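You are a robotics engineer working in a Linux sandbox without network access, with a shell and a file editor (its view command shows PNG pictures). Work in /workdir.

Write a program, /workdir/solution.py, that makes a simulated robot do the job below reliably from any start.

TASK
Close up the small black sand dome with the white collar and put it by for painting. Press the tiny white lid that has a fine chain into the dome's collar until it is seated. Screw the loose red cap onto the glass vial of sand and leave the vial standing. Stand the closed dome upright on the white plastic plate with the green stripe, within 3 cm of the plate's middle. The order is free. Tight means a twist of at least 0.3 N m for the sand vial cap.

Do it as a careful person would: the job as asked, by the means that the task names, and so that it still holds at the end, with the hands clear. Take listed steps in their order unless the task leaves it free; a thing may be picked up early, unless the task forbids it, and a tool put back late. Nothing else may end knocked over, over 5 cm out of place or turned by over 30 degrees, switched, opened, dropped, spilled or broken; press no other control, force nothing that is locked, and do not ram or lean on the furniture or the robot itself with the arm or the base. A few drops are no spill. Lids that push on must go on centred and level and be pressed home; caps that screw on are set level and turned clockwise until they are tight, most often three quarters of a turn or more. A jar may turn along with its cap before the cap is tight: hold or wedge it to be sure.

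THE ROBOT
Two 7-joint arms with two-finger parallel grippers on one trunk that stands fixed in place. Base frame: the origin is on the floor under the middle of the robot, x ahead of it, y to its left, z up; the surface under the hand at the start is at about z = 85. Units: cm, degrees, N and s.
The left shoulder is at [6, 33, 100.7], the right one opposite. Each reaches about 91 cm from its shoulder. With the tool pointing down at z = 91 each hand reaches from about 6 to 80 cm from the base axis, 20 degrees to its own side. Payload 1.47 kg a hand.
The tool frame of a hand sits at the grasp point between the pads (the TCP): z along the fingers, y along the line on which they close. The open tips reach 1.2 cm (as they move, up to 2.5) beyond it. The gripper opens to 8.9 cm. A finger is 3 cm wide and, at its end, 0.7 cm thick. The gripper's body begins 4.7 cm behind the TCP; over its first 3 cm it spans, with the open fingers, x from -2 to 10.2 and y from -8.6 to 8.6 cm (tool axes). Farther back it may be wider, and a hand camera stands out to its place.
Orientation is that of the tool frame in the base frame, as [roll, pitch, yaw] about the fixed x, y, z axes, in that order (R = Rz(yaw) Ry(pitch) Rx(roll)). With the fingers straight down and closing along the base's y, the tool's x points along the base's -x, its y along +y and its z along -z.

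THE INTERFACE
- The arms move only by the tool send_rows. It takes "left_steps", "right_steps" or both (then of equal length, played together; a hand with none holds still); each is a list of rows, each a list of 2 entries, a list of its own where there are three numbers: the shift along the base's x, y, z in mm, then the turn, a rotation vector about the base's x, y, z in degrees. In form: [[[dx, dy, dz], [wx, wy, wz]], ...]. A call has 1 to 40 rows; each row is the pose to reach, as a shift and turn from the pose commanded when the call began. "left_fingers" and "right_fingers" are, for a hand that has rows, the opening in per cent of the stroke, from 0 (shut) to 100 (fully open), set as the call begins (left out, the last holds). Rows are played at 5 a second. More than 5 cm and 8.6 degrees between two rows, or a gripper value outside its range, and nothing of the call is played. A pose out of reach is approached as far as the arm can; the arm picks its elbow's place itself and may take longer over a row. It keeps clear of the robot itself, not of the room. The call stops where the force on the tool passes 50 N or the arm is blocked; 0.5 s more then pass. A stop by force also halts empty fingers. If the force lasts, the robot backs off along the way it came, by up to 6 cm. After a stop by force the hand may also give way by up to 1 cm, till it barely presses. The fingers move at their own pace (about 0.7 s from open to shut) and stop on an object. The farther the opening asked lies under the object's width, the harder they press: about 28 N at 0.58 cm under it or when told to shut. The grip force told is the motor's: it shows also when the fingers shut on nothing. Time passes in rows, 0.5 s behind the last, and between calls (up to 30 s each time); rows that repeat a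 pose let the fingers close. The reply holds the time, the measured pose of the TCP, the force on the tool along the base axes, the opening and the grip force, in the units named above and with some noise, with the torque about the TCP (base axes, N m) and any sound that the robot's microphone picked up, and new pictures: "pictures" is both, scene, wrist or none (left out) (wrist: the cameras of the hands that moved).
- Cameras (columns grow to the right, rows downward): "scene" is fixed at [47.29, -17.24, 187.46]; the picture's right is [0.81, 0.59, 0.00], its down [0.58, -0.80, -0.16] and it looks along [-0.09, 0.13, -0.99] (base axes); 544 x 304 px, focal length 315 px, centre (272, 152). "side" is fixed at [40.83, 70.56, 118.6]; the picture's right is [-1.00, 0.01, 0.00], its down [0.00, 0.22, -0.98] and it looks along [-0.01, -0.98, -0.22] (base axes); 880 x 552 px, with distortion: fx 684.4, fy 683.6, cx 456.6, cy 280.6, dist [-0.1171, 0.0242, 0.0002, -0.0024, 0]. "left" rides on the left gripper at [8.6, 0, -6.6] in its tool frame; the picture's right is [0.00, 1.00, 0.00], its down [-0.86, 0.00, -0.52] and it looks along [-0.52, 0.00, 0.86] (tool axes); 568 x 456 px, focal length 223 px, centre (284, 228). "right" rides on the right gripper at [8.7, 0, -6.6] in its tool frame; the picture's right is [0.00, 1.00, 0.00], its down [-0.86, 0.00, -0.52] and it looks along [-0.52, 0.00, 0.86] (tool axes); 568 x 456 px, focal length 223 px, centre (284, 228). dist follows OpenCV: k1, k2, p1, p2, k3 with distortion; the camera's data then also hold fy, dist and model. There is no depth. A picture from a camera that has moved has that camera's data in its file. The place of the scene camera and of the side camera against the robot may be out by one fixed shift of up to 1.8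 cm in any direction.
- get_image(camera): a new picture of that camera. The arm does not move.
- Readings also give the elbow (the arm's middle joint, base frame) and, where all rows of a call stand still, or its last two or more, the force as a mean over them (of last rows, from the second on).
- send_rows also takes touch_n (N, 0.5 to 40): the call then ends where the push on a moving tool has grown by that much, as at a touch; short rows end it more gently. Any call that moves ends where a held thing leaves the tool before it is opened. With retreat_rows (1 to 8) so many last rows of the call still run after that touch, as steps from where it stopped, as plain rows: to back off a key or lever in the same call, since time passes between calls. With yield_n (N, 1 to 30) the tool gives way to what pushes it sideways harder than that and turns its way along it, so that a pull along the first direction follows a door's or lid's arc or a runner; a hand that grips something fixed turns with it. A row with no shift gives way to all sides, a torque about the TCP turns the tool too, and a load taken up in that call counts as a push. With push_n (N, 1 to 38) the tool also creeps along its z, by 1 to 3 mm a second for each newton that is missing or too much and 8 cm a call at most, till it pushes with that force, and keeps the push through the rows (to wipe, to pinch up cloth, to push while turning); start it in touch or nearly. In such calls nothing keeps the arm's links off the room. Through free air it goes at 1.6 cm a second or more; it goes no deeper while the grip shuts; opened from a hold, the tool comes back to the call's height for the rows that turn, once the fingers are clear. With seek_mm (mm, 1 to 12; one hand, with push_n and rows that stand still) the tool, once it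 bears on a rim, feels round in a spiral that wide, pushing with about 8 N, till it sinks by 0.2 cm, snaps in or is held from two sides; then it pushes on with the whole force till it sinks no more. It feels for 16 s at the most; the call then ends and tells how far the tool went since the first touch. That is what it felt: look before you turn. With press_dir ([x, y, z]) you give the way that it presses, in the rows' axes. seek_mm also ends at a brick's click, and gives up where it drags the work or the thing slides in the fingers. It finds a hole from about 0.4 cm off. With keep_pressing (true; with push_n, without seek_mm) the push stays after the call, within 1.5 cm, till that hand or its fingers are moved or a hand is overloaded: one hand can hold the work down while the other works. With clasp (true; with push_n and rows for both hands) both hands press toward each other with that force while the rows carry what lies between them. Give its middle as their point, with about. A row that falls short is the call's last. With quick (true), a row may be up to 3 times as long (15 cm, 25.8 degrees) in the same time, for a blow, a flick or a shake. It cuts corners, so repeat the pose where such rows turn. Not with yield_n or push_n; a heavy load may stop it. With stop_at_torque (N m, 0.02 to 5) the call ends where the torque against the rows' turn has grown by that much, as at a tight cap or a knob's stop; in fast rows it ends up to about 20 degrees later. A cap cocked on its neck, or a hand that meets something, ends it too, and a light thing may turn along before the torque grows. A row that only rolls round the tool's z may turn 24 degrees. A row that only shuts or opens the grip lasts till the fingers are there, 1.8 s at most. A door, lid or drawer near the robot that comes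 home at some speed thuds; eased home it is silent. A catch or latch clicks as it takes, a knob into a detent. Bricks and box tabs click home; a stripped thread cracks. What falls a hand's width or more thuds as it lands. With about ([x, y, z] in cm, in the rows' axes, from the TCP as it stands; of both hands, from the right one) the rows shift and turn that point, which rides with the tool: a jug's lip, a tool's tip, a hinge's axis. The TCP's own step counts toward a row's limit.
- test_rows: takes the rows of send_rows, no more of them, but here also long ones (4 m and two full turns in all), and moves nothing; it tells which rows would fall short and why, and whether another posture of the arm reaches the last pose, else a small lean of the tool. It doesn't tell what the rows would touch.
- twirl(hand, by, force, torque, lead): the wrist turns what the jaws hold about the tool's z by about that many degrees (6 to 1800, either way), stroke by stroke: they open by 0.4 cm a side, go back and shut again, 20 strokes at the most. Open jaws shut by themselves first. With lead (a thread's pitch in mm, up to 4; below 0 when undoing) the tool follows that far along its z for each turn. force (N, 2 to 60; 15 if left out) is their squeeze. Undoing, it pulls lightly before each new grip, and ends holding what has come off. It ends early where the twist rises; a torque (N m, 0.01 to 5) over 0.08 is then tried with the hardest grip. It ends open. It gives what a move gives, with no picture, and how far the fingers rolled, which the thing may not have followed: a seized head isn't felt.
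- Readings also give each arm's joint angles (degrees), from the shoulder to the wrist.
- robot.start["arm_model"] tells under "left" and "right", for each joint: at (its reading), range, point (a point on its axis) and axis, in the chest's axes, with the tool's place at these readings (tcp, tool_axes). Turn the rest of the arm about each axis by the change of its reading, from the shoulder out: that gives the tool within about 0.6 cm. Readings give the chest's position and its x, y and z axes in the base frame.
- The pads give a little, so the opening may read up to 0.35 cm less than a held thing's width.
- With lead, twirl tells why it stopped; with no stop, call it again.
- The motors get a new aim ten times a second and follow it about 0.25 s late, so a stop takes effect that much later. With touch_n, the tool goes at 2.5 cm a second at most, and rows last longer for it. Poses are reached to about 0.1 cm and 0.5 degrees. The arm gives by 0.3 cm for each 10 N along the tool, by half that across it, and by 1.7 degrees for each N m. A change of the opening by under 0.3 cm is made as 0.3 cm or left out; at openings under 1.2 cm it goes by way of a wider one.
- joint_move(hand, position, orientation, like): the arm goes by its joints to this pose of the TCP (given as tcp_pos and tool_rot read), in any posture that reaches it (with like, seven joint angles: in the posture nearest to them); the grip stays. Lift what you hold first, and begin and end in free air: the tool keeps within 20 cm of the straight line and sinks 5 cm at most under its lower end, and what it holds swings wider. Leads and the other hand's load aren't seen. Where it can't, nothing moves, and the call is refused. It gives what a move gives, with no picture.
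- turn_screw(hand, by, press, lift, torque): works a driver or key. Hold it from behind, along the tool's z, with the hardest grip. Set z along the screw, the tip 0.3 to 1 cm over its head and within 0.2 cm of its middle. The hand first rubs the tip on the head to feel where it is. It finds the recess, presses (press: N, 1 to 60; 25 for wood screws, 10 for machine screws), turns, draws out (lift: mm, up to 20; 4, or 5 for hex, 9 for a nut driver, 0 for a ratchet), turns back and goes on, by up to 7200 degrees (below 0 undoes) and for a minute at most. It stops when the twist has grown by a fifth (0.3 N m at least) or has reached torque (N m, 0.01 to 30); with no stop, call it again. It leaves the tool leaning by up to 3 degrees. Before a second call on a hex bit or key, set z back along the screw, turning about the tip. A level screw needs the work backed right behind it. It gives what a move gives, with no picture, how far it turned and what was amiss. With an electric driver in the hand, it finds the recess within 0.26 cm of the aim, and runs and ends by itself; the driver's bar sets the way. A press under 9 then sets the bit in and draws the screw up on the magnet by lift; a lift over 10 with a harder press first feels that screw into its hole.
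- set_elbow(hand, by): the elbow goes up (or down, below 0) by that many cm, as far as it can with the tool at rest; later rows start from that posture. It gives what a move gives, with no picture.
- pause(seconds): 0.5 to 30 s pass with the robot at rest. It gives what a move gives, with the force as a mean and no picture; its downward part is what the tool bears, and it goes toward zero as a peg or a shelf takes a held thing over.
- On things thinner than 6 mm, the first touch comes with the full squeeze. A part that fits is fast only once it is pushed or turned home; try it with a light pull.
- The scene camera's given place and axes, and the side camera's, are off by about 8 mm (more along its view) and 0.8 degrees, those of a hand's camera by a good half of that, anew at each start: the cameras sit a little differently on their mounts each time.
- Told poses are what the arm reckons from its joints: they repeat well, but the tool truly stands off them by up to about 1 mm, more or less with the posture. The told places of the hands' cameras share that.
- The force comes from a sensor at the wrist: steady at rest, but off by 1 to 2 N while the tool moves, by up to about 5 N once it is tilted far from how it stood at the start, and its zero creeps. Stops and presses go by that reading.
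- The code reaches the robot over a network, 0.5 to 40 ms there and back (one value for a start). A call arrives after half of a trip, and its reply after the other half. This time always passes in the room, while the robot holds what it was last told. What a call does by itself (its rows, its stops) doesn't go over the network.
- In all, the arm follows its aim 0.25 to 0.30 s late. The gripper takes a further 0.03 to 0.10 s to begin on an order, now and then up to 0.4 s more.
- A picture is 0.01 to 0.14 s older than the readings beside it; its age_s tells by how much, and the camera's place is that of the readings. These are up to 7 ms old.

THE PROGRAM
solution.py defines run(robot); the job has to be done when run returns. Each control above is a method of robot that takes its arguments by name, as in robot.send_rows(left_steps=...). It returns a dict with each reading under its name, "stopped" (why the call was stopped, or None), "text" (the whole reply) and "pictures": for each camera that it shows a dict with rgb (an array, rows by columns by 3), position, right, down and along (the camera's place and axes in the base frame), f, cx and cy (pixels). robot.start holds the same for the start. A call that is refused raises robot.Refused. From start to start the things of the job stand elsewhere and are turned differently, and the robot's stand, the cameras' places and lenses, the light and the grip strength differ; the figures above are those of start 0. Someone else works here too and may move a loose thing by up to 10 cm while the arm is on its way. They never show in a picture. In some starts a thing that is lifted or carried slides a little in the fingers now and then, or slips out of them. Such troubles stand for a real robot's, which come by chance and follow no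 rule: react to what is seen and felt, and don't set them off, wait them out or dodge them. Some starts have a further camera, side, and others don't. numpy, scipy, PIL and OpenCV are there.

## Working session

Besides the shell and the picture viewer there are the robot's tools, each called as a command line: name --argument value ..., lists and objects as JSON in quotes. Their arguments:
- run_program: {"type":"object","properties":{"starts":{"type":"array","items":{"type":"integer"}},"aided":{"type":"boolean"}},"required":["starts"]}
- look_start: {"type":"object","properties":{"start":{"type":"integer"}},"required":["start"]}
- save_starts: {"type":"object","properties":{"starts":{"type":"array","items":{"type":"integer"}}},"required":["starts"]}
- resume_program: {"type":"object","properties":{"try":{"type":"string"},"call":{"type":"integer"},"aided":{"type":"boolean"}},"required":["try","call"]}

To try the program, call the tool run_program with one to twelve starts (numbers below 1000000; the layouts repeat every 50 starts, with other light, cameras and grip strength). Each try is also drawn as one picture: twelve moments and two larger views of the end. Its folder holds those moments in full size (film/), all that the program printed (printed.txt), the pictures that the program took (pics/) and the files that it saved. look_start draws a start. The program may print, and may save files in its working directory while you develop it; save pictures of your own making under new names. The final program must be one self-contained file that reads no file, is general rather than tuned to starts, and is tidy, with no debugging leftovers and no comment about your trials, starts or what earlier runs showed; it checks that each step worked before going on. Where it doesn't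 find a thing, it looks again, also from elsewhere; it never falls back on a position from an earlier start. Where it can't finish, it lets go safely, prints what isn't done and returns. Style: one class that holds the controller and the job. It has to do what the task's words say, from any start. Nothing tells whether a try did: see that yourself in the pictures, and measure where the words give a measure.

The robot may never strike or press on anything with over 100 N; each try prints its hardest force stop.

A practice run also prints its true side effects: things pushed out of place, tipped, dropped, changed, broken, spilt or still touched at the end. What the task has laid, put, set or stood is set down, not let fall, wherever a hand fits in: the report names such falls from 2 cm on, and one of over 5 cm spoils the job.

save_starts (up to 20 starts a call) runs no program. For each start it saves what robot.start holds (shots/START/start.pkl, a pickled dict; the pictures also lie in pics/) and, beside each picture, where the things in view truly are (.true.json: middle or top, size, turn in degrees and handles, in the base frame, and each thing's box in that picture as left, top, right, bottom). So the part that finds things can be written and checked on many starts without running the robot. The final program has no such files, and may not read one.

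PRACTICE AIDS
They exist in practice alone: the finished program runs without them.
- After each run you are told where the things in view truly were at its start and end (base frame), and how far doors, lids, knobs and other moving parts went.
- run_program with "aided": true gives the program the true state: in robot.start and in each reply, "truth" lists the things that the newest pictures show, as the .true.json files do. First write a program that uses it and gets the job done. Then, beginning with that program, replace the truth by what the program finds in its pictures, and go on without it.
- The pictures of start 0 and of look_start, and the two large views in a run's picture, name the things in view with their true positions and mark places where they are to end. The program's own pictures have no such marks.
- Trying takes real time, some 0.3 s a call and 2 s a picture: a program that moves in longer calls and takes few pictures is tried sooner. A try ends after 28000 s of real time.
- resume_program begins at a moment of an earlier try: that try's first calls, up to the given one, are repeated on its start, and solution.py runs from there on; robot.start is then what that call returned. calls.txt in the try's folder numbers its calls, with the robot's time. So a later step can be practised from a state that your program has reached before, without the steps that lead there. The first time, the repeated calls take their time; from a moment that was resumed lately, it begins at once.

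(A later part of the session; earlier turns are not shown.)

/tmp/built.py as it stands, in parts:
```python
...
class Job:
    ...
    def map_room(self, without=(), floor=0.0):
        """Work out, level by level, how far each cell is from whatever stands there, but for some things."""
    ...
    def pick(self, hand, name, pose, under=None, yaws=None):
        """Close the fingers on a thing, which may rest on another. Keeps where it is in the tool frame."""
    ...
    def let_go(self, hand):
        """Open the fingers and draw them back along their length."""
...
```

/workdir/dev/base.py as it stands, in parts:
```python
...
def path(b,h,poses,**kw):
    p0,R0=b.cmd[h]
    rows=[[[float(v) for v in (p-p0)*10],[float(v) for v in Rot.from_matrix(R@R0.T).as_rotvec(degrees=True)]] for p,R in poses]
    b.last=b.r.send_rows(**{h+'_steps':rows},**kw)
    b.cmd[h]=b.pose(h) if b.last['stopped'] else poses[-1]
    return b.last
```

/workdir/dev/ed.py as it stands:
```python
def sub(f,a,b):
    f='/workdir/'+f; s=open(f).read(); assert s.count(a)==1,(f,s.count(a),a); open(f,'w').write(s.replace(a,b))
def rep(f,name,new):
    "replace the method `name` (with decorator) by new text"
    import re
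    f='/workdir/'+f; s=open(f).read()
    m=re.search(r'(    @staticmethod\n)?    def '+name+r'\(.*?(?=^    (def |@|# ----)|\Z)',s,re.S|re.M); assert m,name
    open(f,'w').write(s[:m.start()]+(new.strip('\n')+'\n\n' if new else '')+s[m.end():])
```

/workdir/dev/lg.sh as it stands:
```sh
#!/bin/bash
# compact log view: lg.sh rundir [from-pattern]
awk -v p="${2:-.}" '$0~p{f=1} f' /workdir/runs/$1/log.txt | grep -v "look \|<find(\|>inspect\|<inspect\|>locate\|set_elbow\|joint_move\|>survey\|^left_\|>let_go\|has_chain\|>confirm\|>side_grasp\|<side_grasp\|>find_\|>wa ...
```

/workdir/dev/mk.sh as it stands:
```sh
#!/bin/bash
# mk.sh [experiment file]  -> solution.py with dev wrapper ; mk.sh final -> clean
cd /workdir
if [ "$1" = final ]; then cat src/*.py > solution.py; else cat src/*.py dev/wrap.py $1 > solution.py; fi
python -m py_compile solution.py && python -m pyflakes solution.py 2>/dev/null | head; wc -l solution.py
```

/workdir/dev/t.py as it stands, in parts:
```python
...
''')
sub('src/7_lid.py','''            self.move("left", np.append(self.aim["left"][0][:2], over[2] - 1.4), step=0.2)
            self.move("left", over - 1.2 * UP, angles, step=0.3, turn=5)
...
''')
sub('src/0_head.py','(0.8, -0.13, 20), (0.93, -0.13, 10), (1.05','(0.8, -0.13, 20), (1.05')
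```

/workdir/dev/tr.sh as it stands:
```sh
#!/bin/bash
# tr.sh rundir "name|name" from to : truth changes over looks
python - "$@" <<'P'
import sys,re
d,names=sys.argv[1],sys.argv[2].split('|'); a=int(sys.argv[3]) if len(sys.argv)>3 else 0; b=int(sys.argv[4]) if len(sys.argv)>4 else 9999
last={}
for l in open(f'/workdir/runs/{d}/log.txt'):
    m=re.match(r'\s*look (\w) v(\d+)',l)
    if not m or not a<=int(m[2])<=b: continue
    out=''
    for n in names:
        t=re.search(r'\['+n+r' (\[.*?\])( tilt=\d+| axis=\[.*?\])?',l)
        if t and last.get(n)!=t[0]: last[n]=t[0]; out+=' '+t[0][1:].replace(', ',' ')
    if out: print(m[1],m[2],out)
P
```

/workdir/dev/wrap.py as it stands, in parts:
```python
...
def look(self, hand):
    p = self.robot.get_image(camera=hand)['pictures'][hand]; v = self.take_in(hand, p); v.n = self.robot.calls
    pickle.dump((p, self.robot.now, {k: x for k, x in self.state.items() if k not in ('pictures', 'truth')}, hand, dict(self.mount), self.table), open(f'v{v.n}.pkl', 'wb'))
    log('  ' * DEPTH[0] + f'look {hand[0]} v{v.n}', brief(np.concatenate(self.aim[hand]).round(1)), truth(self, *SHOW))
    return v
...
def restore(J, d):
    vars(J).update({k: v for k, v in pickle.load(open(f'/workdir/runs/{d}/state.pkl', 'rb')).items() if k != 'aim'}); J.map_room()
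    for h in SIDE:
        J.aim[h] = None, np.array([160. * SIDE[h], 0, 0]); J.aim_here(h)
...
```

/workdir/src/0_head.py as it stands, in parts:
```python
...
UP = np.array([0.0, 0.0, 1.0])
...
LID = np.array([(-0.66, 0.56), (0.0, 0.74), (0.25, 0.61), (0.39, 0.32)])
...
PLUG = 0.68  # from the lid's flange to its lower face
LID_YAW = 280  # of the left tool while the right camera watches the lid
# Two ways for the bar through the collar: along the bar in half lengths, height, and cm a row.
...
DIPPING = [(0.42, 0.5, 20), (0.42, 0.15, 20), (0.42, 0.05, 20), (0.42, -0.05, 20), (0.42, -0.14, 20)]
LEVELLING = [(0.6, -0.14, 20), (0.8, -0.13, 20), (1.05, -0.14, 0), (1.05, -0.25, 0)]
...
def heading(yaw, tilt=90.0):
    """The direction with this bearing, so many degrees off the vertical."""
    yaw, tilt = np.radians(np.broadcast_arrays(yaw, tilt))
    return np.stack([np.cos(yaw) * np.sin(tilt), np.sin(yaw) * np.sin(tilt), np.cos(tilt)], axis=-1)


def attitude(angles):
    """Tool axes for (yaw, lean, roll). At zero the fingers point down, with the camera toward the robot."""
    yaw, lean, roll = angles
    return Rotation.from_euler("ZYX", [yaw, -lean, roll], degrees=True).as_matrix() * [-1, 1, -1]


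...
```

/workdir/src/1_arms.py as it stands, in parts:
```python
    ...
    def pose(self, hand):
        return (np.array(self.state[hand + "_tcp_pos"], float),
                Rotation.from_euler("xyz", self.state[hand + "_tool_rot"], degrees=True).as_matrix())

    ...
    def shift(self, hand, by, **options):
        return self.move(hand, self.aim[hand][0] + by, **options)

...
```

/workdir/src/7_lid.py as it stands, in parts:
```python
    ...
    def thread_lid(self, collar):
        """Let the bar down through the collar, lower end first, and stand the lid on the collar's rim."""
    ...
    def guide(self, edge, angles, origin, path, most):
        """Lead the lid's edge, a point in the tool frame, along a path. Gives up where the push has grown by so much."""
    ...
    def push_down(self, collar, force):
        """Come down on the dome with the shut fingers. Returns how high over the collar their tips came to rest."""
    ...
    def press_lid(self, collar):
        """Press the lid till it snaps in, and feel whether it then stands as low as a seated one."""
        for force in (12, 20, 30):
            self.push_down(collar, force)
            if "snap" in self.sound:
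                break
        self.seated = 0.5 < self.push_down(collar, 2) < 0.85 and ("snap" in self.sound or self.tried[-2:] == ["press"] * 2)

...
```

```bash
cd /workdir; dev/lg.sh 066_start125 . 150 | head -30; dev/tr.sh 066_start125 "dome|lid"
```

```text
>pick(left,lid,[45.88 2.3 89.82],dome..) #1 t=393
 <choose(left,1.96,grasps) = ([45.88 2.3 91.95],[143. -0. 0.],0.00)
 mv l #3 [45.88, 2.36, 92.33] [143. -0. 0.] F [-0.4, 0.2, -0.4] Tz -0.01 g 2.01 0.1 
 mv l #4 [45.91, 2.34, 91.9] [143. -0. 0.] F [-0.4, 0.2, -0.3] Tz 0.0 g 2.01 0.1 
 holds lid False 1.03 17.8
 !pick Setback('the fingers missed the lid') #5
[45.87 2.32 92.17] F[-0.5 0.26 -0.68] g0.99
[45.9 2.32 92.34] F[-0.26 0.43 -0.69] g0.99
[45.87 2.35 92.5 ] F[-0.31 0.59 -0.78] g0.99
[45.85 2.36 92.71] F[-0.39 0.45 -0.7 ] g0.99
>push_down([45.88 2.3 89.32],2) #18 t=419
 mv l #20 [45.88, 2.36, 93.38] [142. 0. 0.] F [-0.7, 0.6, -0.2] Tz -0.01 g 0.0 22.8 
 mv l #21 [45.89, 2.32, 92.53] [142. 0. -0.] F [-0.6, 0.2, 0.1] Tz 0.0 g 0.0 21.9 stop 
<push_down = 0.78
RSS 186 CPU 1.273645655
l 1  dome [45.9 2.4 87.2] tilt=0 lid [45.9 2.4 89.3] tilt=0
l 8  dome [45.9 2.4 87.3] tilt=0 lid [45.9 2.3 89.4] tilt=0
l 10  dome [45.9 2.4 87.4] tilt=0 lid [45.9 2.3 89.6] tilt=0
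l 12  dome [45.9 2.4 87.6] tilt=0 lid [45.9 2.3 89.7] tilt=0
l 14  dome [45.9 2.4 87.8] tilt=0 lid [45.9 2.4 89.9] tilt=0
l 18  dome [45.9 2.3 87.2] tilt=0 lid [45.9 2.3 89.3] tilt=0
```

```bash
cd /workdir; dev/lg.sh 063_start123 ">centre_lid" 150 | head -62; dev/tr.sh 063_start123 "dome|lid" 85 170; echo; dev/lg.sh 063_start124 ">centre_lid" 150 | head -42; dev/tr.sh 063_start124 "dome|lid" 85 170
```

```text
 >centre_lid([35.88 3.27 89.33],[36.19 3.64 90.07 143.09 0. ]) #104 t=283
 >pick(left,lid,[36.19 3.64 90.07 143.09 0. ]) #104 t=283
 <choose(left,1.96,grasps) = ([36.19 3.64 92.19],[137. -0. 0.],0.01)
 mv l #106 [36.15, 3.66, 92.54] [137. -0. 0.] F [-0.1, 0.5, -0.1] Tz 0.01 g 1.97 0.0 
 mv l #107 [36.16, 3.65, 92.15] [137. -0. 0.] F [-0.2, 0.0, -0.4] Tz -0.01 g 1.97 0.0 
 holds lid True 1.44 17.8
 >guide([-0.51 -0. 2.9 ],[137. -0. 0.],[35.88 3.27 89.33],((0.42,0.50,20),(0.42,0.15,20),(0.42,0.05,20),(0.42,-0.05,20)..)..) #109 t=299
 mv l #110 [35.21, 3.92, 92.76] [137. -20. 0.] F [0.0, 0.3, -0.2] Tz -0.02 g 1.44 14.9 
 mv l #111 [35.24, 3.91, 92.36] [137. -20. 0.] F [-0.3, 0.7, -0.6] Tz -0.02 g 1.44 14.8 
 mv l #112 [35.2, 3.91, 92.23] [137. -20. 0.] F [-0.1, 0.4, -0.2] Tz -0.01 g 1.44 14.6 
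 mv l #113 [35.21, 3.91, 92.14] [137. -20. 0.] F [0.0, 0.3, -0.4] Tz -0.02 g 1.44 14.7 
 mv l #114 [35.21, 3.91, 92.15] [137. -20. 0.] F [0.0, 0.3, -0.3] Tz -0.02 g 1.44 15.4 
 <guide = True
 >guide([-0.51 -0. 2.9 ],[137. -0. 0.],[35.88 3.27 89.33],((0.60,-0.14,20),(0.80,-0.13,20),(1.05,-0.14,0),(1.05,-0.25,0))..) #114 t=311
 mv l #115 [35.08, 4.04, 92.08] [137. -20. 0.] F [-0.4, 0.2, -0.7] Tz 0.0 g 1.44 14.7 
 mv l #116 [34.89, 4.17, 92.06] [137. -20. 0.] F [-0.2, 0.7, -0.8] Tz -0.03 g 1.44 14.7 
 mv l #117 [35.48, 3.7, 92.15] [137. -0. 0.] F [0.4, -0.1, 2.3] Tz 0.01 g 1.44 14.5 
 mv l #118 [35.48, 3.67, 92.14] [137. -0. 0.] F [-0.5, 0.7, 4.5] Tz 0.01 g 1.44 14.2 
 <guide = False
 >thread_lid([35.88 3.27 89.33]) #118 t=321
 <choose(right,0,<88>) = ([27.28 -2.58 93.05],[-180 0 -55],0.50)
 <choose(right,0,<28>) = ([32.2 -6.46 93.05],[-145 0 -55],0.00)
 >align((<v125>,<v123>,<v126>),[35.88 3.27 89.33]) #126 t=338
 climb ([35.51 3.48 89.37],0.38)
 climb ([35.6 3.63 89.26],0.36)
 climb ([35.48 3.53 89.35],0.43)
 climb ([35.6 3.15 88.9],0.23)
 <align = [35.88 3.27 89.33]
 >stand_lid((<v127>,<v129>,<v130>),[35.88 3.27 89.33]) #130 t=340
 climb ([36.16 3.31 91.28 -93.87 7.9 ],0.32)
 mv l #133 [35.59, 4.17, 92.39] [280. 8. -2.] F [-0.4, 0.3, 0.1] Tz 0.01 g 1.44 14.7 stop 
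<close_dome = False
>close_dome() #135 t=350
 <locate = [35.54 3.48 89.46]
 <shows([35.54 3.48 89.46],white) = True
 <lid_on_dome = [35.57 3.44 89.94 225.48 0. ]
 >dome_hindrance() #144 t=368
 <choose(left,2.50,(([35.54 3.48 92.03],[280 0 0],0))) = ([35.54 3.48 92.03],[280 0 0],0.00)
 <choose(right,0,<88>) = ([26.94 -2.37 93.05],[-180 0 -55],0.50)
 <choose(right,0,<28>) = ([31.85 -6.24 93.05],[-145 0 -55],0.00)
 <dome_hindrance = 0.25
 >press_lid([35.54 3.48 89.33]) #144 t=368
 >push_down([35.54 3.48 89.33],12) #144 t=368
 mv l #146 [35.59, 3.43, 93.38] [135. 0. 0.] F [-0.1, 0.1, -0.3] Tz -0.01 g 0.0 22.8 
 mv l #147 [35.62, 3.4, 92.79] [135. -0. 0.] F [0.4, 1.1, 0.5] Tz 0.0 g 0.0 22.7 stop 
 <push_down = 1.03
 >push_down([35.54 3.48 89.33],20) #148 t=383
 mv l #150 [35.48, 3.56, 93.33] [135. 0. 0.] F [-0.2, 0.5, -0.2] Tz 0.0 g 0.0 22.3 
 mv l #151 [35.59, 3.43, 92.74] [135. -0. -0.] F [0.0, 0.9, 0.9] Tz 0.01 g 0.0 22.6 stop 
 <push_down = 0.98
 >push_down([35.54 3.48 89.33],30) #152 t=393
 mv l #154 [35.44, 3.57, 93.29] [135. 0. 0.] F [0.0, 0.6, -0.2] Tz 0.0 g 0.0 23.0 
 mv l #155 [35.74, 3.21, 92.77] [135. -1. 0.] F [-0.3, 0.8, 2.4] Tz -0.02 g 0.0 22.8 stop 
 <push_down = 1.01
 >push_down([35.54 3.48 89.33],2) #156 t=406
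 mv l #158 [35.53, 3.5, 93.27] [135. 0. 0.] F [0.3, 0.3, -0.1] Tz 0.0 g 0.0 22.9 
 HEARD snap
 mv l #159 [35.54, 3.49, 92.43] [135. -0. 0.] F [-0.1, 0.6, 0.1] Tz 0.0 g 0.0 21.9 stop 
 <push_down = 0.67
<close_dome = False
>close_dome() #160 t=414
 <locate = [35.78 3.18 89.33]
r 85  dome [35.8 3.1 87.3] tilt=3 lid [35.9 3.4 91.7] tilt=8
r 87  dome [35.9 3.1 87.2] tilt=0 lid [35.8 3.4 91.0] tilt=8
r 89  lid [35.9 3.4 91.0] tilt=8
l 98  lid [36.1 3.5 89.8] tilt=0
r 123  dome [35.6 3.4 87.2] tilt=0 lid [35.9 3.3 91.2] tilt=2
l 138  dome [35.5 3.4 87.2] tilt=0 lid [35.5 3.3 89.6] tilt=21
l 162  dome [35.8 3.1 87.2] tilt=0 lid [35.8 3.1 89.2] tilt=0

 >centre_lid([47.8 8. 89.33],[48.1 8.35 90.06 27.76 0. ]) #109 t=288
 >pick(left,lid,[48.1 8.35 90.06 27.76 0. ]) #109 t=288
 <choose(left,1.96,grasps) = ([48.1 8.35 92.19],[149. -0. 0.],0.00)
 mv l #111 [48.11, 8.37, 92.59] [149. -0. 0.] F [-0.1, -0.1, -0.2] Tz -0.02 g 1.91 0.1 
 mv l #112 [48.1, 8.36, 92.17] [149. -0. 0.] F [0.0, 0.2, -0.1] Tz -0.01 g 1.91 0.1 
 holds lid True 1.44 17.8
 >guide([-0.56 -0. 2.84],[149. -0. 0.],[47.8 8. 89.33],((0.42,0.50,20),(0.42,0.15,20),(0.42,0.05,20),(0.42,-0.05,20)..)..) #114 t=303
 mv l #115 [47.06, 8.44, 92.72] [149. -20. 0.] F [-0.3, 0.1, 0.0] Tz -0.01 g 1.44 17.3 
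 mv l #116 [47.05, 8.46, 92.37] [149. -20. 0.] F [-0.1, 0.2, -0.2] Tz -0.02 g 1.44 17.5 
 mv l #117 [47.05, 8.45, 92.28] [149. -20. 0.] F [-0.5, 0.2, -0.2] Tz -0.01 g 1.44 17.3 
 mv l #118 [47.05, 8.44, 92.18] [149. -20. 0.] F [-0.5, 0.1, -0.2] Tz 0.0 g 1.44 17.5 
 mv l #119 [47.07, 8.46, 92.06] [149. -20. 0.] F [-0.6, 0.0, -0.4] Tz 0.0 g 1.44 17.3 
 <guide = True
 >guide([-0.56 -0. 2.84],[149. -0. 0.],[47.8 8. 89.33],((0.60,-0.14,20),(0.80,-0.13,20),(1.05,-0.14,0),(1.05,-0.25,0))..) #119 t=315
 mv l #120 [46.98, 8.52, 92.06] [149. -20. 0.] F [-0.4, 0.2, -0.1] Tz -0.01 g 1.44 17.5 
 mv l #121 [46.76, 8.57, 92.05] [149. -20. 0.] F [-0.1, -0.1, -0.2] Tz 0.0 g 1.44 17.3 
 mv l #122 [47.38, 8.25, 92.14] [149. -0. 0.] F [-0.5, 0.2, 2.9] Tz -0.02 g 1.44 17.5 
 mv l #123 [47.39, 8.22, 92.14] [149. -0. 0.] F [-0.7, 0.5, 4.2] Tz -0.02 g 1.44 17.3 
 <guide = False
 >thread_lid([47.8 8. 89.33]) #123 t=325
 <choose(right,0,<88>) = ([37.98 4.57 93.05],[-195 0 -55],0.00)
 <choose(right,0,<24>) = ([44.11 -1.73 93.05],[-145 0 -55],0.00)
 >align((<v130>,<v128>,<v131>),[47.8 8. 89.33]) #131 t=342
 climb ([47.34 8.24 89.32],0.39)
 climb ([47.38 8.43 89.17],0.30)
 !align Setback('the dome is not where it was') #131
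 !thread_lid Setback('the dome is not where it was') #131
 !centre_lid Setback('the dome is not where it was') #131
 !close_dome Setback('the dome is not where it was') #131
PRINT Setback: the dome is not where it was
>recover() #131 t=342
 >unwind(right) #133 t=346
 >unwind(left) #135 t=350
>close_dome() #135 t=350
 <locate = [47.25 8.16 89.37]
 <shows([47.25 8.16 89.37],white) = True
 <lid_on_dome = [47.28 8.14 89.8 399.46 0. ]
 >dome_hindrance() #145 t=370
 <choose(left,2.50,(([47.25 8.16 92.07],[280 0 0],0))) = ([47.25 8.16 92.07],[280 0 0],0.00)
 <choose(right,0,<88>) = ([37.43 4.74 93.09],[-195 0 -55],0.00)
 <choose(right,0,<24>) = ([42.73 -1.2 93.09],[-150 0 -55],0.17)
 <dome_hindrance = 0.08
r 86  dome [47.9 8.0 87.3] tilt=0 lid [48.1 8.2 91.5] tilt=2
r 88  dome [47.9 8.0 87.4] tilt=0 lid [48.1 8.2 91.6] tilt=2
r 90  dome [47.9 8.0 87.6] tilt=0 lid [48.1 8.2 91.8] tilt=2
r 92  dome [47.9 8.0 87.2] tilt=0 lid [48.0 8.2 91.0] tilt=2
r 94  lid [48.1 8.2 91.0] tilt=2
l 103  lid [48.2 8.4 89.8] tilt=0
r 128  dome [47.4 8.2 87.2] tilt=0 lid [47.8 8.1 91.1] tilt=1
r 130  lid [47.8 8.0 91.1] tilt=1
l 139  lid [47.4 8.2 89.3] tilt=0
l 155  dome [47.5 8.2 87.2] tilt=0 lid [47.4 8.2 89.2] tilt=0
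```

```bash
cd /workdir; for d in runs/05[489]_start* runs/06[123]_start*; do grep -A5 ">guide.*((0.60" $d/log.txt | grep "mv l\|<guide\|>guide" | sed 's/.*>guide(\[ *\([-0-9.]*\) *[-0-9.]* *\([0-9.]*\) *\],.*\],\[ *[-0-9.]* *[-0-9.]* *\([0-9.]*\) *\].*/\n edge \1 \2 rim \3:/; s/.*mv l #[0-9]* \[[-0-9.]*, [-0-9.]*, \([0-9.]*\)\].* F \[.*, \([-0-9.]*\)\] Tz.*/\1(\2)/; s/.*= //' | tr '\n' ' ' | sed "s/^/$(basename $d)/"; echo; done | grep edge
```

```text
058_start109  edge -0.55 2.83 rim 89.37: 92.14(-0.3) 92.13(-0.4) 92.14(-0.2) 92.07(-0.2) 91.96(-0.2) 
058_start113  edge -0.46 2.88 rim 89.42: 92.16(1.0) 92.15(0.5) 92.25(0.5) 92.23(0.7) 92.12(0.3) 
058_start114  edge -0.55 2.83 rim 89.36: 92.06(0.3) 92.06(0.3) 92.14(0.0) 92.08(0.1) 92.0(0.3) 
058_start116  edge -0.58 2.89 rim 89.29: 92.09(0.5) 92.1(0.4) 92.14(0.4) 92.09(0.2) 91.99(0.3) 
059_start111  edge -0.63 2.82 rim 89.37: 92.15(-0.6) 92.11(-0.5) 92.15(-0.4) 92.05(-0.2) 91.96(-0.1) 
059_start112  edge -0.51 2.82 rim 89.34: 92.02(0.0) 92.05(0.0) 92.05(-0.1) 92.0(0.0) 91.88(0.1) 
059_start115  edge -0.52 2.87 rim 89.32: 92.03(-0.1) 92.04(-0.5) 92.09(-0.3) 92.04(-0.3) 91.95(-0.2) 
059_start117  edge -0.56 2.9 rim 89.34: 92.13(-0.2) 92.14(-0.4) 92.17(0.0) 92.11(-0.2) 92.02(-0.2) 
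059_start118  edge -0.57 2.87 rim 89.39: 92.1(0.8) 92.12(0.7) 92.17(0.5) 92.06(0.8) 91.98(0.4) 
059_start119  edge -0.54 2.82 rim 89.39: 92.06(-0.6) 92.09(-0.5) 92.18(-0.8) 92.04(-0.6) 91.96(-0.4) 
059_start120  edge -0.52 2.85 rim 89.33: 92.06(0.3) 92.03(0.0) 92.14(-0.2) 92.01(0.2) 91.91(0.1) 
059_start121  edge -0.54 2.89 rim 89.41: 92.22(-0.2) 92.17(-0.3) 92.25(-0.3) 92.19(-0.4) 92.08(-0.1) 
063_start122  edge -0.54 2.87 rim 89.36: 92.13(-0.5) 92.16(-0.5) 92.07(-0.3) 92.0(-0.4) True (0.0s) 
063_start123  edge -0.51 2.9 rim 89.33: 92.08(-0.7) 92.06(-0.8) 92.15(2.3) 92.14(4.5) False (0.0s) 
063_start124  edge -0.56 2.84 rim 89.33: 92.06(-0.1) 92.05(-0.2) 92.14(2.9) 92.14(4.2) False (0.0s) 
063_start125  edge -0.56 2.77 rim 89.32: 92.03(-0.4) 91.99(-0.3) 91.95(-0.4) 91.84(-0.5) True (0.0s) 
063_start126  edge -0.56 2.85 rim 89.37: 92.12(-0.1) 92.12(-0.2) 92.07(0.0) 92.0(0.2) True (0.0s) 
063_start127  edge -0.6 2.85 rim 89.37: 92.13(-0.5) 92.14(-0.4) 92.07(-0.3) 92.02(-0.2) True (0.0s) 
063_start128  edge -0.62 2.85 rim 89.36: 92.09(-0.3) 92.11(-0.8) 92.08(-0.5) 92.0(-0.7) True (0.0s) 
063_start129  edge -0.52 2.84 rim 89.35: 92.09(0.1) 92.02(-0.2) 92.08(-0.1) 91.99(0.2) True (0.0s) 
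```

```bash
cd /workdir; ls runs/059_start111 | grep -v "^v" ; grep -n "LEVELLING\|DIPPING" dev/src_bak4/*.py; grep -m1 -A7 ">guide.*((0.60" runs/059_start111/log.txt | cut -c1-220; grep -A7 ">guide.*((0.60" runs/063_start122/log.txt | cut -c1-220
```

```text
calls.txt
film
film.png
log.txt
pics
printed.txt
solution.py
state.pkl
dev/src_bak4/0_head.py:49:DIPPING = [(0.32, 0.5, 20, 0), (0.32, -0.13, 20, 8)]
dev/src_bak4/0_head.py:50:LEVELLING = [(0.8, -0.12, 20, 10), (1.05, -0.14, 0, 14), (1.05, -0.25, 0, 3)]
dev/src_bak4/7_lid.py:186:            if self.guide(edge, angles, collar + offset, DIPPING):
dev/src_bak4/7_lid.py:187:                if self.guide(edge, angles, collar + offset, DIPPING[-1:] + LEVELLING):
    >guide([-0.63 -0.    2.82],[140.  -0.   0.],[47.17 -2.6  89.37],((0.60,-0.14,20),(0.80,-0.13,20),(0.93,-0.13,10),(1.05,-0.14,0)..)..) #173 t=430
      mv l #174 [46.46, -2.0, 92.15] [140. -20.   0.] F [0.0, 0.6, -0.6] Tz -0.01 g 1.43 17.5    
      mv l #175 [46.34, -1.91, 92.11] [140. -20.   0.] F [0.0, 0.7, -0.5] Tz 0.0 g 1.43 16.6    
      mv l #176 [46.61, -2.08, 92.15] [140. -10.   0.] F [-0.1, 0.5, -0.4] Tz 0.0 g 1.43 17.0    
      mv l #177 [46.85, -2.4, 92.05] [140.  -0.   0.] F [-0.2, 0.2, -0.2] Tz 0.01 g 1.43 16.8    
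      mv l #178 [46.84, -2.37, 91.96] [140.  -0.   0.] F [-0.3, 0.0, -0.1] Tz 0.02 g 1.43 16.7    
    <guide = True (0.0s)
    >let_go(left) #178 t=441
    >guide([-0.54 -0.    2.87],[131.  -0.   0.],[ 45.04 -11.55  89.36],((0.60,-0.14,20),(0.80,-0.13,20),(1.05,-0.14,0),(1.05,-0.25,0))..) #108 t=297
      mv l #109 [44.31, -10.72, 92.13] [131. -20.   0.] F [-0.5, 0.0, -0.5] Tz 0.01 g 1.44 16.3    
      mv l #110 [44.18, -10.56, 92.16] [131. -20.   0.] F [-0.5, -0.2, -0.5] Tz 0.03 g 1.44 17.0    
      mv l #111 [44.64, -11.16, 92.07] [131.  -0.   0.] F [-0.3, 0.1, -0.3] Tz 0.01 g 1.44 16.9    
      mv l #112 [44.65, -11.15, 92.0] [131.  -0.   0.] F [-0.2, 0.1, -0.4] Tz 0.0 g 1.44 16.9    
    <guide = True (0.0s)
    >let_go(left) #112 t=308
<close_dome = False (2.9s)
```

```bash
cd /workdir; cp -r src dev/src_bak5; python - <<'E'
import sys; sys.path.insert(0,'dev')
from ed import sub, rep
rep('src/7_lid.py','centre_lid','''    def dip_lid(self, edge, angles, collar):
        """Feel for the collar's hole with the low edge of the tilted lid. Returns where the collar is, or None."""
        for offset in [0, *0.13 * heading(angles[0] + np.array([300, 60, 180, 250, 110, 0]))]:
            self.shift("left", 0.6 * UP, step=0.2)
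            if self.guide(edge, angles, collar + offset, DIPPING, 1.5):
                return collar + offset
        return None

    def centre_lid(self, collar, lid):
        """Take the lid from the rim, dip its edge into the collar, and level it while that draws the dome along."""
        self.pick("left", "lid", lid, under="dome")
        (place, axes), angles = self.pose("left"), self.aim["left"][1]
        edge = (np.append(lid[:2], collar[2]) + LID[0, 1] * heading(angles[0]) - place) @ axes * [1, 0, 1]
        for _ in range(3):
            felt = self.dip_lid(edge, angles, collar)
            if felt is None:
                break
            if self.guide(edge, angles, felt, LEVELLING, 4):
                self.let_go("left")
                return
            collar = felt + (LEVELLING[-1][0] - BORE) * heading(angles[0])
        self.thread_lid(collar)
''')
sub('src/0_head.py','LID_YAW = 280','BORE = 0.6  # the radius of the collar\'s hole\nLID_YAW = 280')
sub('src/7_lid.py','''        self.seated = 0.5 < self.push_down(collar, 2) < 0.85 and ("snap" in self.sound or self.tried[-2:] == ["press"] * 2)''',
'''        height, snapped = self.push_down(collar, 2), "snap" in self.sound
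        self.seated = 0.5 < height < 0.85 + 0.1 * snapped and (snapped or self.tried[-2:] == ["press"] * 2)''')
E
sed -n '/def dip_lid/,/def push_down/p' src/7_lid.py
cat > dev/e31.py <<'E'

def main(J):
    st = int(round(J.state['left_tcp_pos'][0]))
    d, edge, yaw, collar = ('063_start123', [-0.51,0,2.9], 137., [35.88,3.27,89.33]) if st < 40 else ('063_start124', [-0.56,0,2.84], 149., [47.8,8.0,89.33])
    restore(J,d); J.rim=89.33; collar=np.array(collar); J.places={'dome':np.append(collar,[0,0])}; J.map_room()
    edge=np.array(edge); angles=np.array([yaw,0,0])
    J.held['left']=SimpleNamespace(name='lid',spot=edge+[0.56,0,-0.68],axis=-UP,free=False)
    felt=collar
    for _ in range(3):
        collar = felt + 0.45*heading(yaw)
        felt = J.dip_lid(edge, angles, collar)
        if felt is None: break
        if J.guide(edge, angles, felt, LEVELLING, 4): break
    J.let_go('left'); J.look('left')
E
dev/mk.sh dev/e31.py
```

```text
    def dip_lid(self, edge, angles, collar):
        """Feel for the collar's hole with the low edge of the tilted lid. Returns where the collar is, or None."""
        for offset in [0, *0.13 * heading(angles[0] + np.array([300, 60, 180, 250, 110, 0]))]:
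            self.shift("left", 0.6 * UP, step=0.2)
            if self.guide(edge, angles, collar + offset, DIPPING, 1.5):
                return collar + offset
        return None

    def centre_lid(self, collar, lid):
        """Take the lid from the rim, dip its edge into the collar, and level it while that draws the dome along."""
        self.pick("left", "lid", lid, under="dome")
        (place, axes), angles = self.pose("left"), self.aim["left"][1]
        edge = (np.append(lid[:2], collar[2]) + LID[0, 1] * heading(angles[0]) - place) @ axes * [1, 0, 1]
        for _ in range(3):
            felt = self.dip_lid(edge, angles, collar)
            if felt is None:
                break
            if self.guide(edge, angles, felt, LEVELLING, 4):
                self.let_go("left")
                return
            collar = felt + (LEVELLING[-1][0] - BORE) * heading(angles[0])
        self.thread_lid(collar)

    def push_down(self, collar, force):
1438 solution.py
```

resume_program --try "063_start123" --call 118 --aided true

```text
start 123: the program ran to its end; ended at 373 s after 24 calls; force stops 0; side effects: none; picture: runs/067_start123/film.png
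truly, at the start (base frame, cm): sand dome middle [36.7, 10.9, 87.2], turned 145.0 degrees; sand vial middle [51.9, -27.5, 88.3], turned 21.0 degrees; styrene plate middle [37.0, -11.6, 85.2], turned 8.0 degrees; pin vice middle [56.7, -10.3, 85.4], turned 84.0 degrees; ruled memo pad middle [64.7, 18.5, 85.2], turned -128.0 degrees; sand vial cap middle [51.0, -18.0, 85.5], turned -90.0 degrees; steam dome middle [69.4, 15.6, 89.4], turned -124.0 degrees; red marking pen middle [63.7, 27.6, 85.3], turned 136.0 degrees; chained dome lid middle [68.6, 21.3, 86.0], turned 19.0 degrees; glue cap middle [72.2, 23.7, 92.0], turned -78.0 degrees; needle file middle [56.7, 38.5, 85.1], turned -86.0 degrees; small parts bag middle [67.4, 26.4, 85.2]; fine paint brush middle [59.9, -22.3, 85.3], turned 82.0 degrees; glue bottle middle [72.2, 23.7, 89.1], turned -78.0 degrees; cement brush cap middle [75.6, 18.7, 88.3], turned -94.0 degrees; engine black jar lid middle [70.0, -13.0, 88.8], turned -90.0 degrees
truly, at the end (base frame, cm): sand dome middle [35.2, 3.8, 87.2], turned 165.0 degrees; sand vial middle [51.9, -27.5, 88.3], turned 21.0 degrees; styrene plate middle [37.0, -11.6, 85.2], turned 8.0 degrees; chained dome lid middle [35.2, 3.8, 89.3], turned -115.0 degrees; pin vice middle [56.7, -10.3, 85.4], turned 84.0 degrees; sand vial cap middle [51.0, -18.0, 85.5], turned -90.0 degrees; ruled memo pad middle [64.7, 18.5, 85.2], turned -128.0 degrees; steam dome middle [69.4, 15.6, 89.4], turned -124.0 degrees; fine paint brush middle [59.9, -22.3, 85.3], turned 82.0 degrees; red marking pen middle [63.7, 27.6, 85.3], turned 136.0 degrees; sanding block middle [61.0, -40.0, 86.5], turned -82.0 degrees; engine black jar lid middle [70.0, -13.0, 88.8], turned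 -90.0 degrees; engine black paint jar middle [70.0, -13.0, 87.0], turned -90.0 degrees; small parts bag middle [67.4, 26.4, 85.2]; needle file middle [56.7, 38.5, 85.1], turned -86.0 degrees; soft dusting brush middle [64.5, -24.0, 85.5], turned 96.0 degrees
truly, parts that move: parts box lid turns from 0 (shut) to 105 (open) degrees: -0 at the start, -0 to -0 on the way, -0 at the end; locomotive bell turns from 0 (shut) to 50 (open) degrees: 0 at the start, 0 to 0 on the way, 0 at the end; smokebox door turns from 0 (shut) to 100 (open) degrees: 0 at the start, 0 to 0 on the way, 0 at the end; first driving wheels turns from 0 (shut) to 360 (open) degrees: -0 at the start, -0 to -0 on the way, -0 at the end; leading wheels turns from 0 (shut) to 360 (open) degrees: -0 at the start, -0 to -0 on the way, -0 at the end
```

resume_program --try "063_start124" --call 123 --aided true

```text
start 124: the program ran to its end; ended at 395 s after 33 calls; force stops 0; side effects: none; picture: runs/068_start124/film.png
truly, at the start (base frame, cm): sand dome middle [48.0, 8.1, 87.2], turned 169.0 degrees; sand vial middle [31.6, 8.1, 88.3], turned 35.0 degrees; styrene plate middle [48.0, -24.0, 85.2], turned 117.0 degrees; brass wire offcut middle [56.0, 6.5, 85.2], turned -88.0 degrees; sand vial cap middle [51.0, -13.0, 85.5], turned -90.0 degrees; pin vice middle [56.7, -5.3, 85.4], turned 84.0 degrees; ruled memo pad middle [64.7, 23.5, 85.2], turned -128.0 degrees; fine paint brush middle [59.9, -17.3, 85.3], turned 82.0 degrees; steam dome middle [69.4, 20.6, 89.4], turned -124.0 degrees; lid chain toggle middle [66.9, 25.4, 85.6], turned to -9.2 degrees (shut 0.0, open 110.0); red marking pen middle [63.7, 32.6, 85.3], turned 136.0 degrees;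 chained dome lid middle [68.6, 26.3, 86.0], turned 19.0 degrees; soft dusting brush middle [64.5, -19.0, 85.5], turned 96.0 degrees; glue cap middle [72.2, 28.7, 92.0], turned -78.0 degrees; needle file middle [56.7, 43.5, 85.1], turned -86.0 degrees; small parts bag middle [67.4, 31.4, 85.2]
truly, at the end (base frame, cm): sand dome middle [47.3, 8.3, 87.2], turned 173.0 degrees; sand vial middle [31.6, 8.1, 88.3], turned 35.0 degrees; styrene plate middle [48.0, -24.0, 85.2], turned 117.0 degrees; chained dome lid middle [47.1, 8.3, 89.6], turned -106.0 degrees; lid chain toggle middle [47.4, 8.1, 86.7], turned to -45.1 degrees (shut 0.0, open 110.0); brass wire offcut middle [56.0, 6.5, 85.2], turned -88.0 degrees; pin vice middle [56.7, -5.3, 85.4], turned 84.0 degrees; sand vial cap middle [51.0, -13.0, 85.5], turned -90.0 degrees; ruled memo pad middle [64.7, 23.5, 85.2], turned -128.0 degrees; steam dome middle [69.4, 20.6, 89.4], turned -124.0 degrees; engine black jar lid middle [70.0, -8.0, 88.8], turned -90.0 degrees; red marking pen middle [63.7, 32.6, 85.3], turned 136.0 degrees; engine black paint jar middle [70.0, -8.0, 87.0], turned -90.0 degrees; small parts bag middle [67.4, 31.4, 85.2]; glue cap middle [72.2, 28.7, 92.0], turned -78.0 degrees; fine paint brush middle [59.9, -17.3, 85.3], turned 82.0 degrees
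truly, parts that move: lid chain toggle turns from 0 (shut) to 110 (open) degrees: -9.2 at the start, -45.1 to 19.3 on the way, -45.1 at the end; locomotive bell turns from 0 (shut) to 50 (open) degrees: 0 at the start, 0 to 0 on the way, 0 at the end; smokebox door turns from 0 (shut) to 100 (open) degrees: 0 at the start, 0 to 0 on the way, 0 at the end; parts box lid turns from 0 (shut) to 105 (open) degrees: -0 at the start, -0 to -0 on the way, -0 at the end
```

```bash
cd /workdir; for d in 067_start123 068_start124; do dev/lg.sh $d . 110 | sed 's/ Tz.* g / g /'; done
```

```text
>dip_lid([-0.51 0. 2.9 ],[137. 0. 0.],[35.55 3.58 89.33]) #0 t=321
 >guide([-0.51 0. 2.9 ],[137. 0. 0.],[35.55 3.58 89.33],((0.42,0.50,20),(0.42,0.15,20),(0.42,0.05,20),(0.42,-0
 mv l #2 [34.84, 4.22, 92.57] [137. -20. 0.] F [-0.2, 0.2, -0.2] g 1.44 14.9 
 mv l #3 [34.86, 4.21, 92.22] [137. -20. 0.] F [-0.3, 0.6, -0.6] g 1.44 14.3 
 mv l #4 [34.83, 4.23, 92.14] [137. -20. 0.] F [-0.6, 0.5, -0.4] g 1.44 14.5 
 mv l #5 [34.86, 4.21, 92.07] [137. -20. 0.] F [-0.1, 0.5, 0.2] g 1.44 14.5 
 mv l #6 [34.86, 4.21, 92.06] [137. -20. 0.] F [-0.3, 0.4, 2.2] g 1.44 14.9 
 <guide = False
 >guide([-0.51 0. 2.9 ],[137. 0. 0.],[35.58 3.7 89.33],((0.42,0.50,20),(0.42,0.15,20),(0.42,0.05,20),(0.42,-0.
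 mv l #8 [34.86, 4.35, 92.52] [137. -20. 0.] F [0.2, 0.2, -0.4] g 1.44 14.4 
 mv l #9 [34.89, 4.34, 92.19] [137. -20. 0.] F [-0.2, 0.6, -0.7] g 1.44 14.4 
 mv l #10 [34.87, 4.34, 92.1] [137. -20. 0.] F [-0.2, 0.3, -0.5] g 1.44 14.2 
 mv l #11 [34.89, 4.33, 92.09] [137. -20. 0.] F [0.4, 0.1, 2.0] g 1.44 14.0 
 <guide = False
 >guide([-0.51 0. 2.9 ],[137. 0. 0.],[35.43 3.54 89.33],((0.42,0.50,20),(0.42,0.15,20),(0.42,0.05,20),(0.42,-0
 mv l #13 [34.77, 4.15, 92.54] [137. -20. 0.] F [-0.5, 0.6, -0.8] g 1.44 14.8 
 mv l #14 [34.77, 4.16, 92.2] [137. -20. 0.] F [-0.1, 0.6, -0.4] g 1.44 14.9 
 mv l #15 [34.74, 4.17, 92.08] [137. -20. 0.] F [-0.1, 0.3, -0.3] g 1.44 15.1 
 mv l #16 [34.75, 4.16, 91.99] [137. -20. 0.] F [-0.2, 0.4, -0.1] g 1.44 14.3 
 mv l #17 [34.77, 4.16, 91.92] [137. -20. 0.] F [-0.2, 0.4, 0.7] g 1.44 14.3 
 <guide = True
<dip_lid = [35.43 3.54 89.33]
>guide([-0.51 0. 2.9 ],[137. 0. 0.],[35.43 3.54 89.33],((0.60,-0.14,20),(0.80,-0.13,20),(1.05,-0.14,0),(1.05,-
 mv l #18 [34.59, 4.27, 91.91] [137. -20. 0.] F [0.1, 0.3, -0.5] g 1.44 15.0 
 mv l #19 [34.47, 4.48, 91.92] [137. -20. 0.] F [0.0, 0.5, -0.5] g 1.44 14.5 
 mv l #20 [35.03, 3.92, 91.91] [137. 0. 0.] F [-0.1, 0.5, -0.6] g 1.44 14.9 
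 mv l #21 [35.03, 3.9, 91.85] [137. 0. 0.] F [-0.1, 0.5, 0.0] g 1.44 14.5 
<guide = True
RSS 184 CPU 1.397891011
>dip_lid([-0.56 0. 2.84],[149. 0. 0.],[47.41 8.23 89.33]) #0 t=325
 >guide([-0.56 0. 2.84],[149. 0. 0.],[47.41 8.23 89.33],((0.42,0.50,20),(0.42,0.15,20),(0.42,0.05,20),(0.42,-0
 mv l #2 [46.66, 8.67, 92.45] [149. -20. 0.] F [0.0, -0.1, -0.1] g 1.44 17.5 
 mv l #3 [46.64, 8.68, 92.11] [149. -20. 0.] F [-0.2, 0.2, 0.0] g 1.44 17.7 
 mv l #4 [46.65, 8.67, 92.03] [149. -20. 0.] F [-0.1, -0.1, -0.3] g 1.44 17.6 
 mv l #5 [46.64, 8.67, 91.99] [149. -20. 0.] F [-0.4, -0.3, 1.3] g 1.44 17.4 
 mv l #6 [46.65, 8.65, 91.96] [149. -20. 0.] F [-1.0, 0.0, 3.7] g 1.44 18.0 
 <guide = False
 >guide([-0.56 0. 2.84],[149. 0. 0.],[47.42 8.36 89.33],((0.42,0.50,20),(0.42,0.15,20),(0.42,0.05,20),(0.42,-0
 mv l #8 [46.65, 8.78, 92.48] [149. -20. 0.] F [-0.1, -0.1, -0.3] g 1.44 17.5 
 mv l #9 [46.63, 8.78, 92.15] [149. -20. 0.] F [0.2, 0.1, -0.1] g 1.44 17.8 
 mv l #10 [46.64, 8.79, 92.05] [149. -20. 0.] F [-0.2, 0.2, 0.2] g 1.44 17.5 
 mv l #11 [46.63, 8.78, 92.01] [149. -20. 0.] F [-0.5, 0.1, 2.3] g 1.44 17.2 
 <guide = False
 >guide([-0.56 0. 2.84],[149. 0. 0.],[47.3 8.17 89.33],((0.42,0.50,20),(0.42,0.15,20),(0.42,0.05,20),(0.42,-0.
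 mv l #13 [46.54, 8.59, 92.48] [149. -20. 0.] F [-0.1, 0.2, 0.0] g 1.44 17.6 
 mv l #14 [46.53, 8.62, 92.09] [149. -20. 0.] F [0.5, -0.3, 1.0] g 1.44 17.5 
 mv l #15 [46.53, 8.62, 92.06] [149. -20. 0.] F [0.5, -0.1, 1.7] g 1.44 17.8 
 <guide = False
 >guide([-0.56 0. 2.84],[149. 0. 0.],[47.53 8.16 89.33],((0.42,0.50,20),(0.42,0.15,20),(0.42,0.05,20),(0.42,-0
 mv l #17 [46.7, 8.65, 92.46] [149. -20. 0.] F [-0.1, 0.0, -0.5] g 1.44 17.6 
 mv l #18 [46.78, 8.56, 92.25] [149. -20. 0.] F [-0.9, 0.6, 3.5] g 1.44 17.9 
 <guide = False
 >guide([-0.56 0. 2.84],[149. 0. 0.],[47.52 8.31 89.33],((0.42,0.50,20),(0.42,0.15,20),(0.42,0.05,20),(0.42,-0
 mv l #20 [46.74, 8.74, 92.44] [149. -20. 0.] F [0.0, 0.2, 0.0] g 1.44 17.7 
 mv l #21 [46.72, 8.74, 92.09] [149. -20. 0.] F [-0.3, 0.4, -0.5] g 1.44 17.4 
 mv l #22 [46.74, 8.73, 92.08] [149. -20. 0.] F [0.5, 0.0, 1.9] g 1.44 17.8 
 <guide = False
 >guide([-0.56 0. 2.84],[149. 0. 0.],[47.39 8.1 89.33],((0.42,0.50,20),(0.42,0.15,20),(0.42,0.05,20),(0.42,-0.
 mv l #24 [46.66, 8.55, 92.43] [149. -20. 0.] F [-0.5, 0.0, 0.1] g 1.44 17.2 
 mv l #25 [46.7, 8.54, 92.26] [149. -20. 0.] F [-0.9, 0.5, 3.7] g 1.44 17.8 
 <guide = False
 >guide([-0.56 0. 2.84],[149. 0. 0.],[47.3 8.3 89.33],((0.42,0.50,20),(0.42,0.15,20),(0.42,0.05,20),(0.42,-0.0
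 mv l #27 [46.52, 8.69, 92.5] [149. -20. 0.] F [0.3, 0.0, 0.0] g 1.44 17.7 
 mv l #28 [46.5, 8.71, 92.06] [149. -20. 0.] F [0.0, 0.1, 0.1] g 1.44 17.2 
 mv l #29 [46.5, 8.7, 92.0] [149. -20. 0.] F [0.0, -0.1, 0.5] g 1.44 17.7 
 mv l #30 [46.52, 8.69, 91.99] [149. -20. 0.] F [0.5, -0.2, 2.8] g 1.44 17.5 
 <guide = False
RSS 184 CPU 1.146000705
```

```bash
cd /workdir; python - <<'E'
import sys; sys.path.insert(0,'dev')
from ed import sub
sub('dev/e31.py','    felt=collar\n','    felt=collar\n    J.aim["left"]=(collar+1.05*heading(yaw)-0.25*UP-attitude(angles)@edge, angles)\n')
E
dev/mk.sh dev/e31.py
```

```text
1439 solution.py
```

resume_program --try "063_start123" --call 118 --aided true

```text
start 123: the program ran to its end; ended at 350 s after 13 calls; force stops 0; side effects: none; picture: runs/069_start123/film.png
truly, at the start (base frame, cm): sand dome middle [36.7, 10.9, 87.2], turned 145.0 degrees; sand vial middle [51.9, -27.5, 88.3], turned 21.0 degrees; styrene plate middle [37.0, -11.6, 85.2], turned 8.0 degrees; pin vice middle [56.7, -10.3, 85.4], turned 84.0 degrees; ruled memo pad middle [64.7, 18.5, 85.2], turned -128.0 degrees; sand vial cap middle [51.0, -18.0, 85.5], turned -90.0 degrees; steam dome middle [69.4, 15.6, 89.4], turned -124.0 degrees; red marking pen middle [63.7, 27.6, 85.3], turned 136.0 degrees; chained dome lid middle [68.6, 21.3, 86.0], turned 19.0 degrees; glue cap middle [72.2, 23.7, 92.0], turned -78.0 degrees; needle file middle [56.7, 38.5, 85.1], turned -86.0 degrees; small parts bag middle [67.4, 26.4, 85.2]; fine paint brush middle [59.9, -22.3, 85.3], turned 82.0 degrees; glue bottle middle [72.2, 23.7, 89.1], turned -78.0 degrees; cement brush cap middle [75.6, 18.7, 88.3], turned -94.0 degrees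; engine black jar lid middle [70.0, -13.0, 88.8], turned -90.0 degrees
truly, at the end (base frame, cm): sand dome middle [35.4, 3.5, 87.2], turned 167.0 degrees; sand vial middle [51.9, -27.5, 88.3], turned 21.0 degrees; styrene plate middle [37.0, -11.6, 85.2], turned 8.0 degrees; chained dome lid middle [35.2, 3.9, 89.8], turned -116.0 degrees; pin vice middle [56.7, -10.3, 85.4], turned 84.0 degrees; sand vial cap middle [51.0, -18.0, 85.5], turned -90.0 degrees; ruled memo pad middle [64.7, 18.5, 85.2], turned -128.0 degrees; steam dome middle [69.4, 15.6, 89.4], turned -124.0 degrees; fine paint brush middle [59.9, -22.3, 85.3], turned 82.0 degrees; red marking pen middle [63.7, 27.6, 85.3], turned 136.0 degrees; sanding block middle [61.0, -40.0, 86.5], turned -82.0 degrees; engine black jar lid middle [70.0, -13.0, 88.8], turned -90.0 degrees; engine black paint jar middle [70.0, -13.0, 87.0], turned -90.0 degrees; small parts bag middle [67.4, 26.4, 85.2]; needle file middle [56.7, 38.5, 85.1], turned -86.0 degrees; soft dusting brush middle [64.5, -24.0, 85.5], turned 96.0 degrees
```

resume_program --try "063_start124" --call 123 --aided true

```text
start 124: the program ran to its end; ended at 354 s after 13 calls; force stops 0; side effects: none; picture: runs/070_start124/film.png
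truly, at the start (base frame, cm): sand dome middle [48.0, 8.1, 87.2], turned 169.0 degrees; sand vial middle [31.6, 8.1, 88.3], turned 35.0 degrees; styrene plate middle [48.0, -24.0, 85.2], turned 117.0 degrees; brass wire offcut middle [56.0, 6.5, 85.2], turned -88.0 degrees; sand vial cap middle [51.0, -13.0, 85.5], turned -90.0 degrees; pin vice middle [56.7, -5.3, 85.4], turned 84.0 degrees; ruled memo pad middle [64.7, 23.5, 85.2], turned -128.0 degrees; fine paint brush middle [59.9, -17.3, 85.3], turned 82.0 degrees; steam dome middle [69.4, 20.6, 89.4], turned -124.0 degrees; lid chain toggle middle [66.9, 25.4, 85.6], turned to -9.2 degrees (shut 0.0, open 110.0); red marking pen middle [63.7, 32.6, 85.3], turned 136.0 degrees; chained dome lid middle [68.6, 26.3, 86.0], turned 19.0 degrees; soft dusting brush middle [64.5, -19.0, 85.5], turned 96.0 degrees; glue cap middle [72.2, 28.7, 92.0], turned -78.0 degrees; needle file middle [56.7, 43.5, 85.1], turned -86.0 degrees; small parts bag middle [67.4, 31.4, 85.2]
truly, at the end (base frame, cm): sand dome middle [47.1, 8.4, 87.2], turned 173.0 degrees; sand vial middle [31.6, 8.1, 88.3], turned 35.0 degrees; styrene plate middle [48.0, -24.0, 85.2], turned 117.0 degrees; chained dome lid middle [47.1, 8.5, 89.3], turned -108.0 degrees; brass wire offcut middle [56.0, 6.5, 85.2], turned -88.0 degrees; pin vice middle [56.7, -5.3, 85.4], turned 84.0 degrees; sand vial cap middle [51.0, -13.0, 85.5], turned -90.0 degrees; ruled memo pad middle [64.7, 23.5, 85.2], turned -128.0 degrees; steam dome middle [69.4, 20.6, 89.4], turned -124.0 degrees; engine black jar lid middle [70.0, -8.0, 88.8], turned -90.0 degrees; engine black paint jar middle [70.0, -8.0, 87.0], turned -90.0 degrees; red marking pen middle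 [63.7, 32.6, 85.3], turned 136.0 degrees; fine paint brush middle [59.9, -17.3, 85.3], turned 82.0 degrees; glue cap middle [72.2, 28.7, 92.0], turned -78.0 degrees; small parts bag middle [67.4, 31.4, 85.2]; cement brush cap middle [75.6, 23.7, 88.3], turned -94.0 degrees
truly, parts that move: lid chain toggle turns from 0 (shut) to 110 (open) degrees: -9.2 at the start, -9.2 to -9.2 on the way, -9.2 at the end
```

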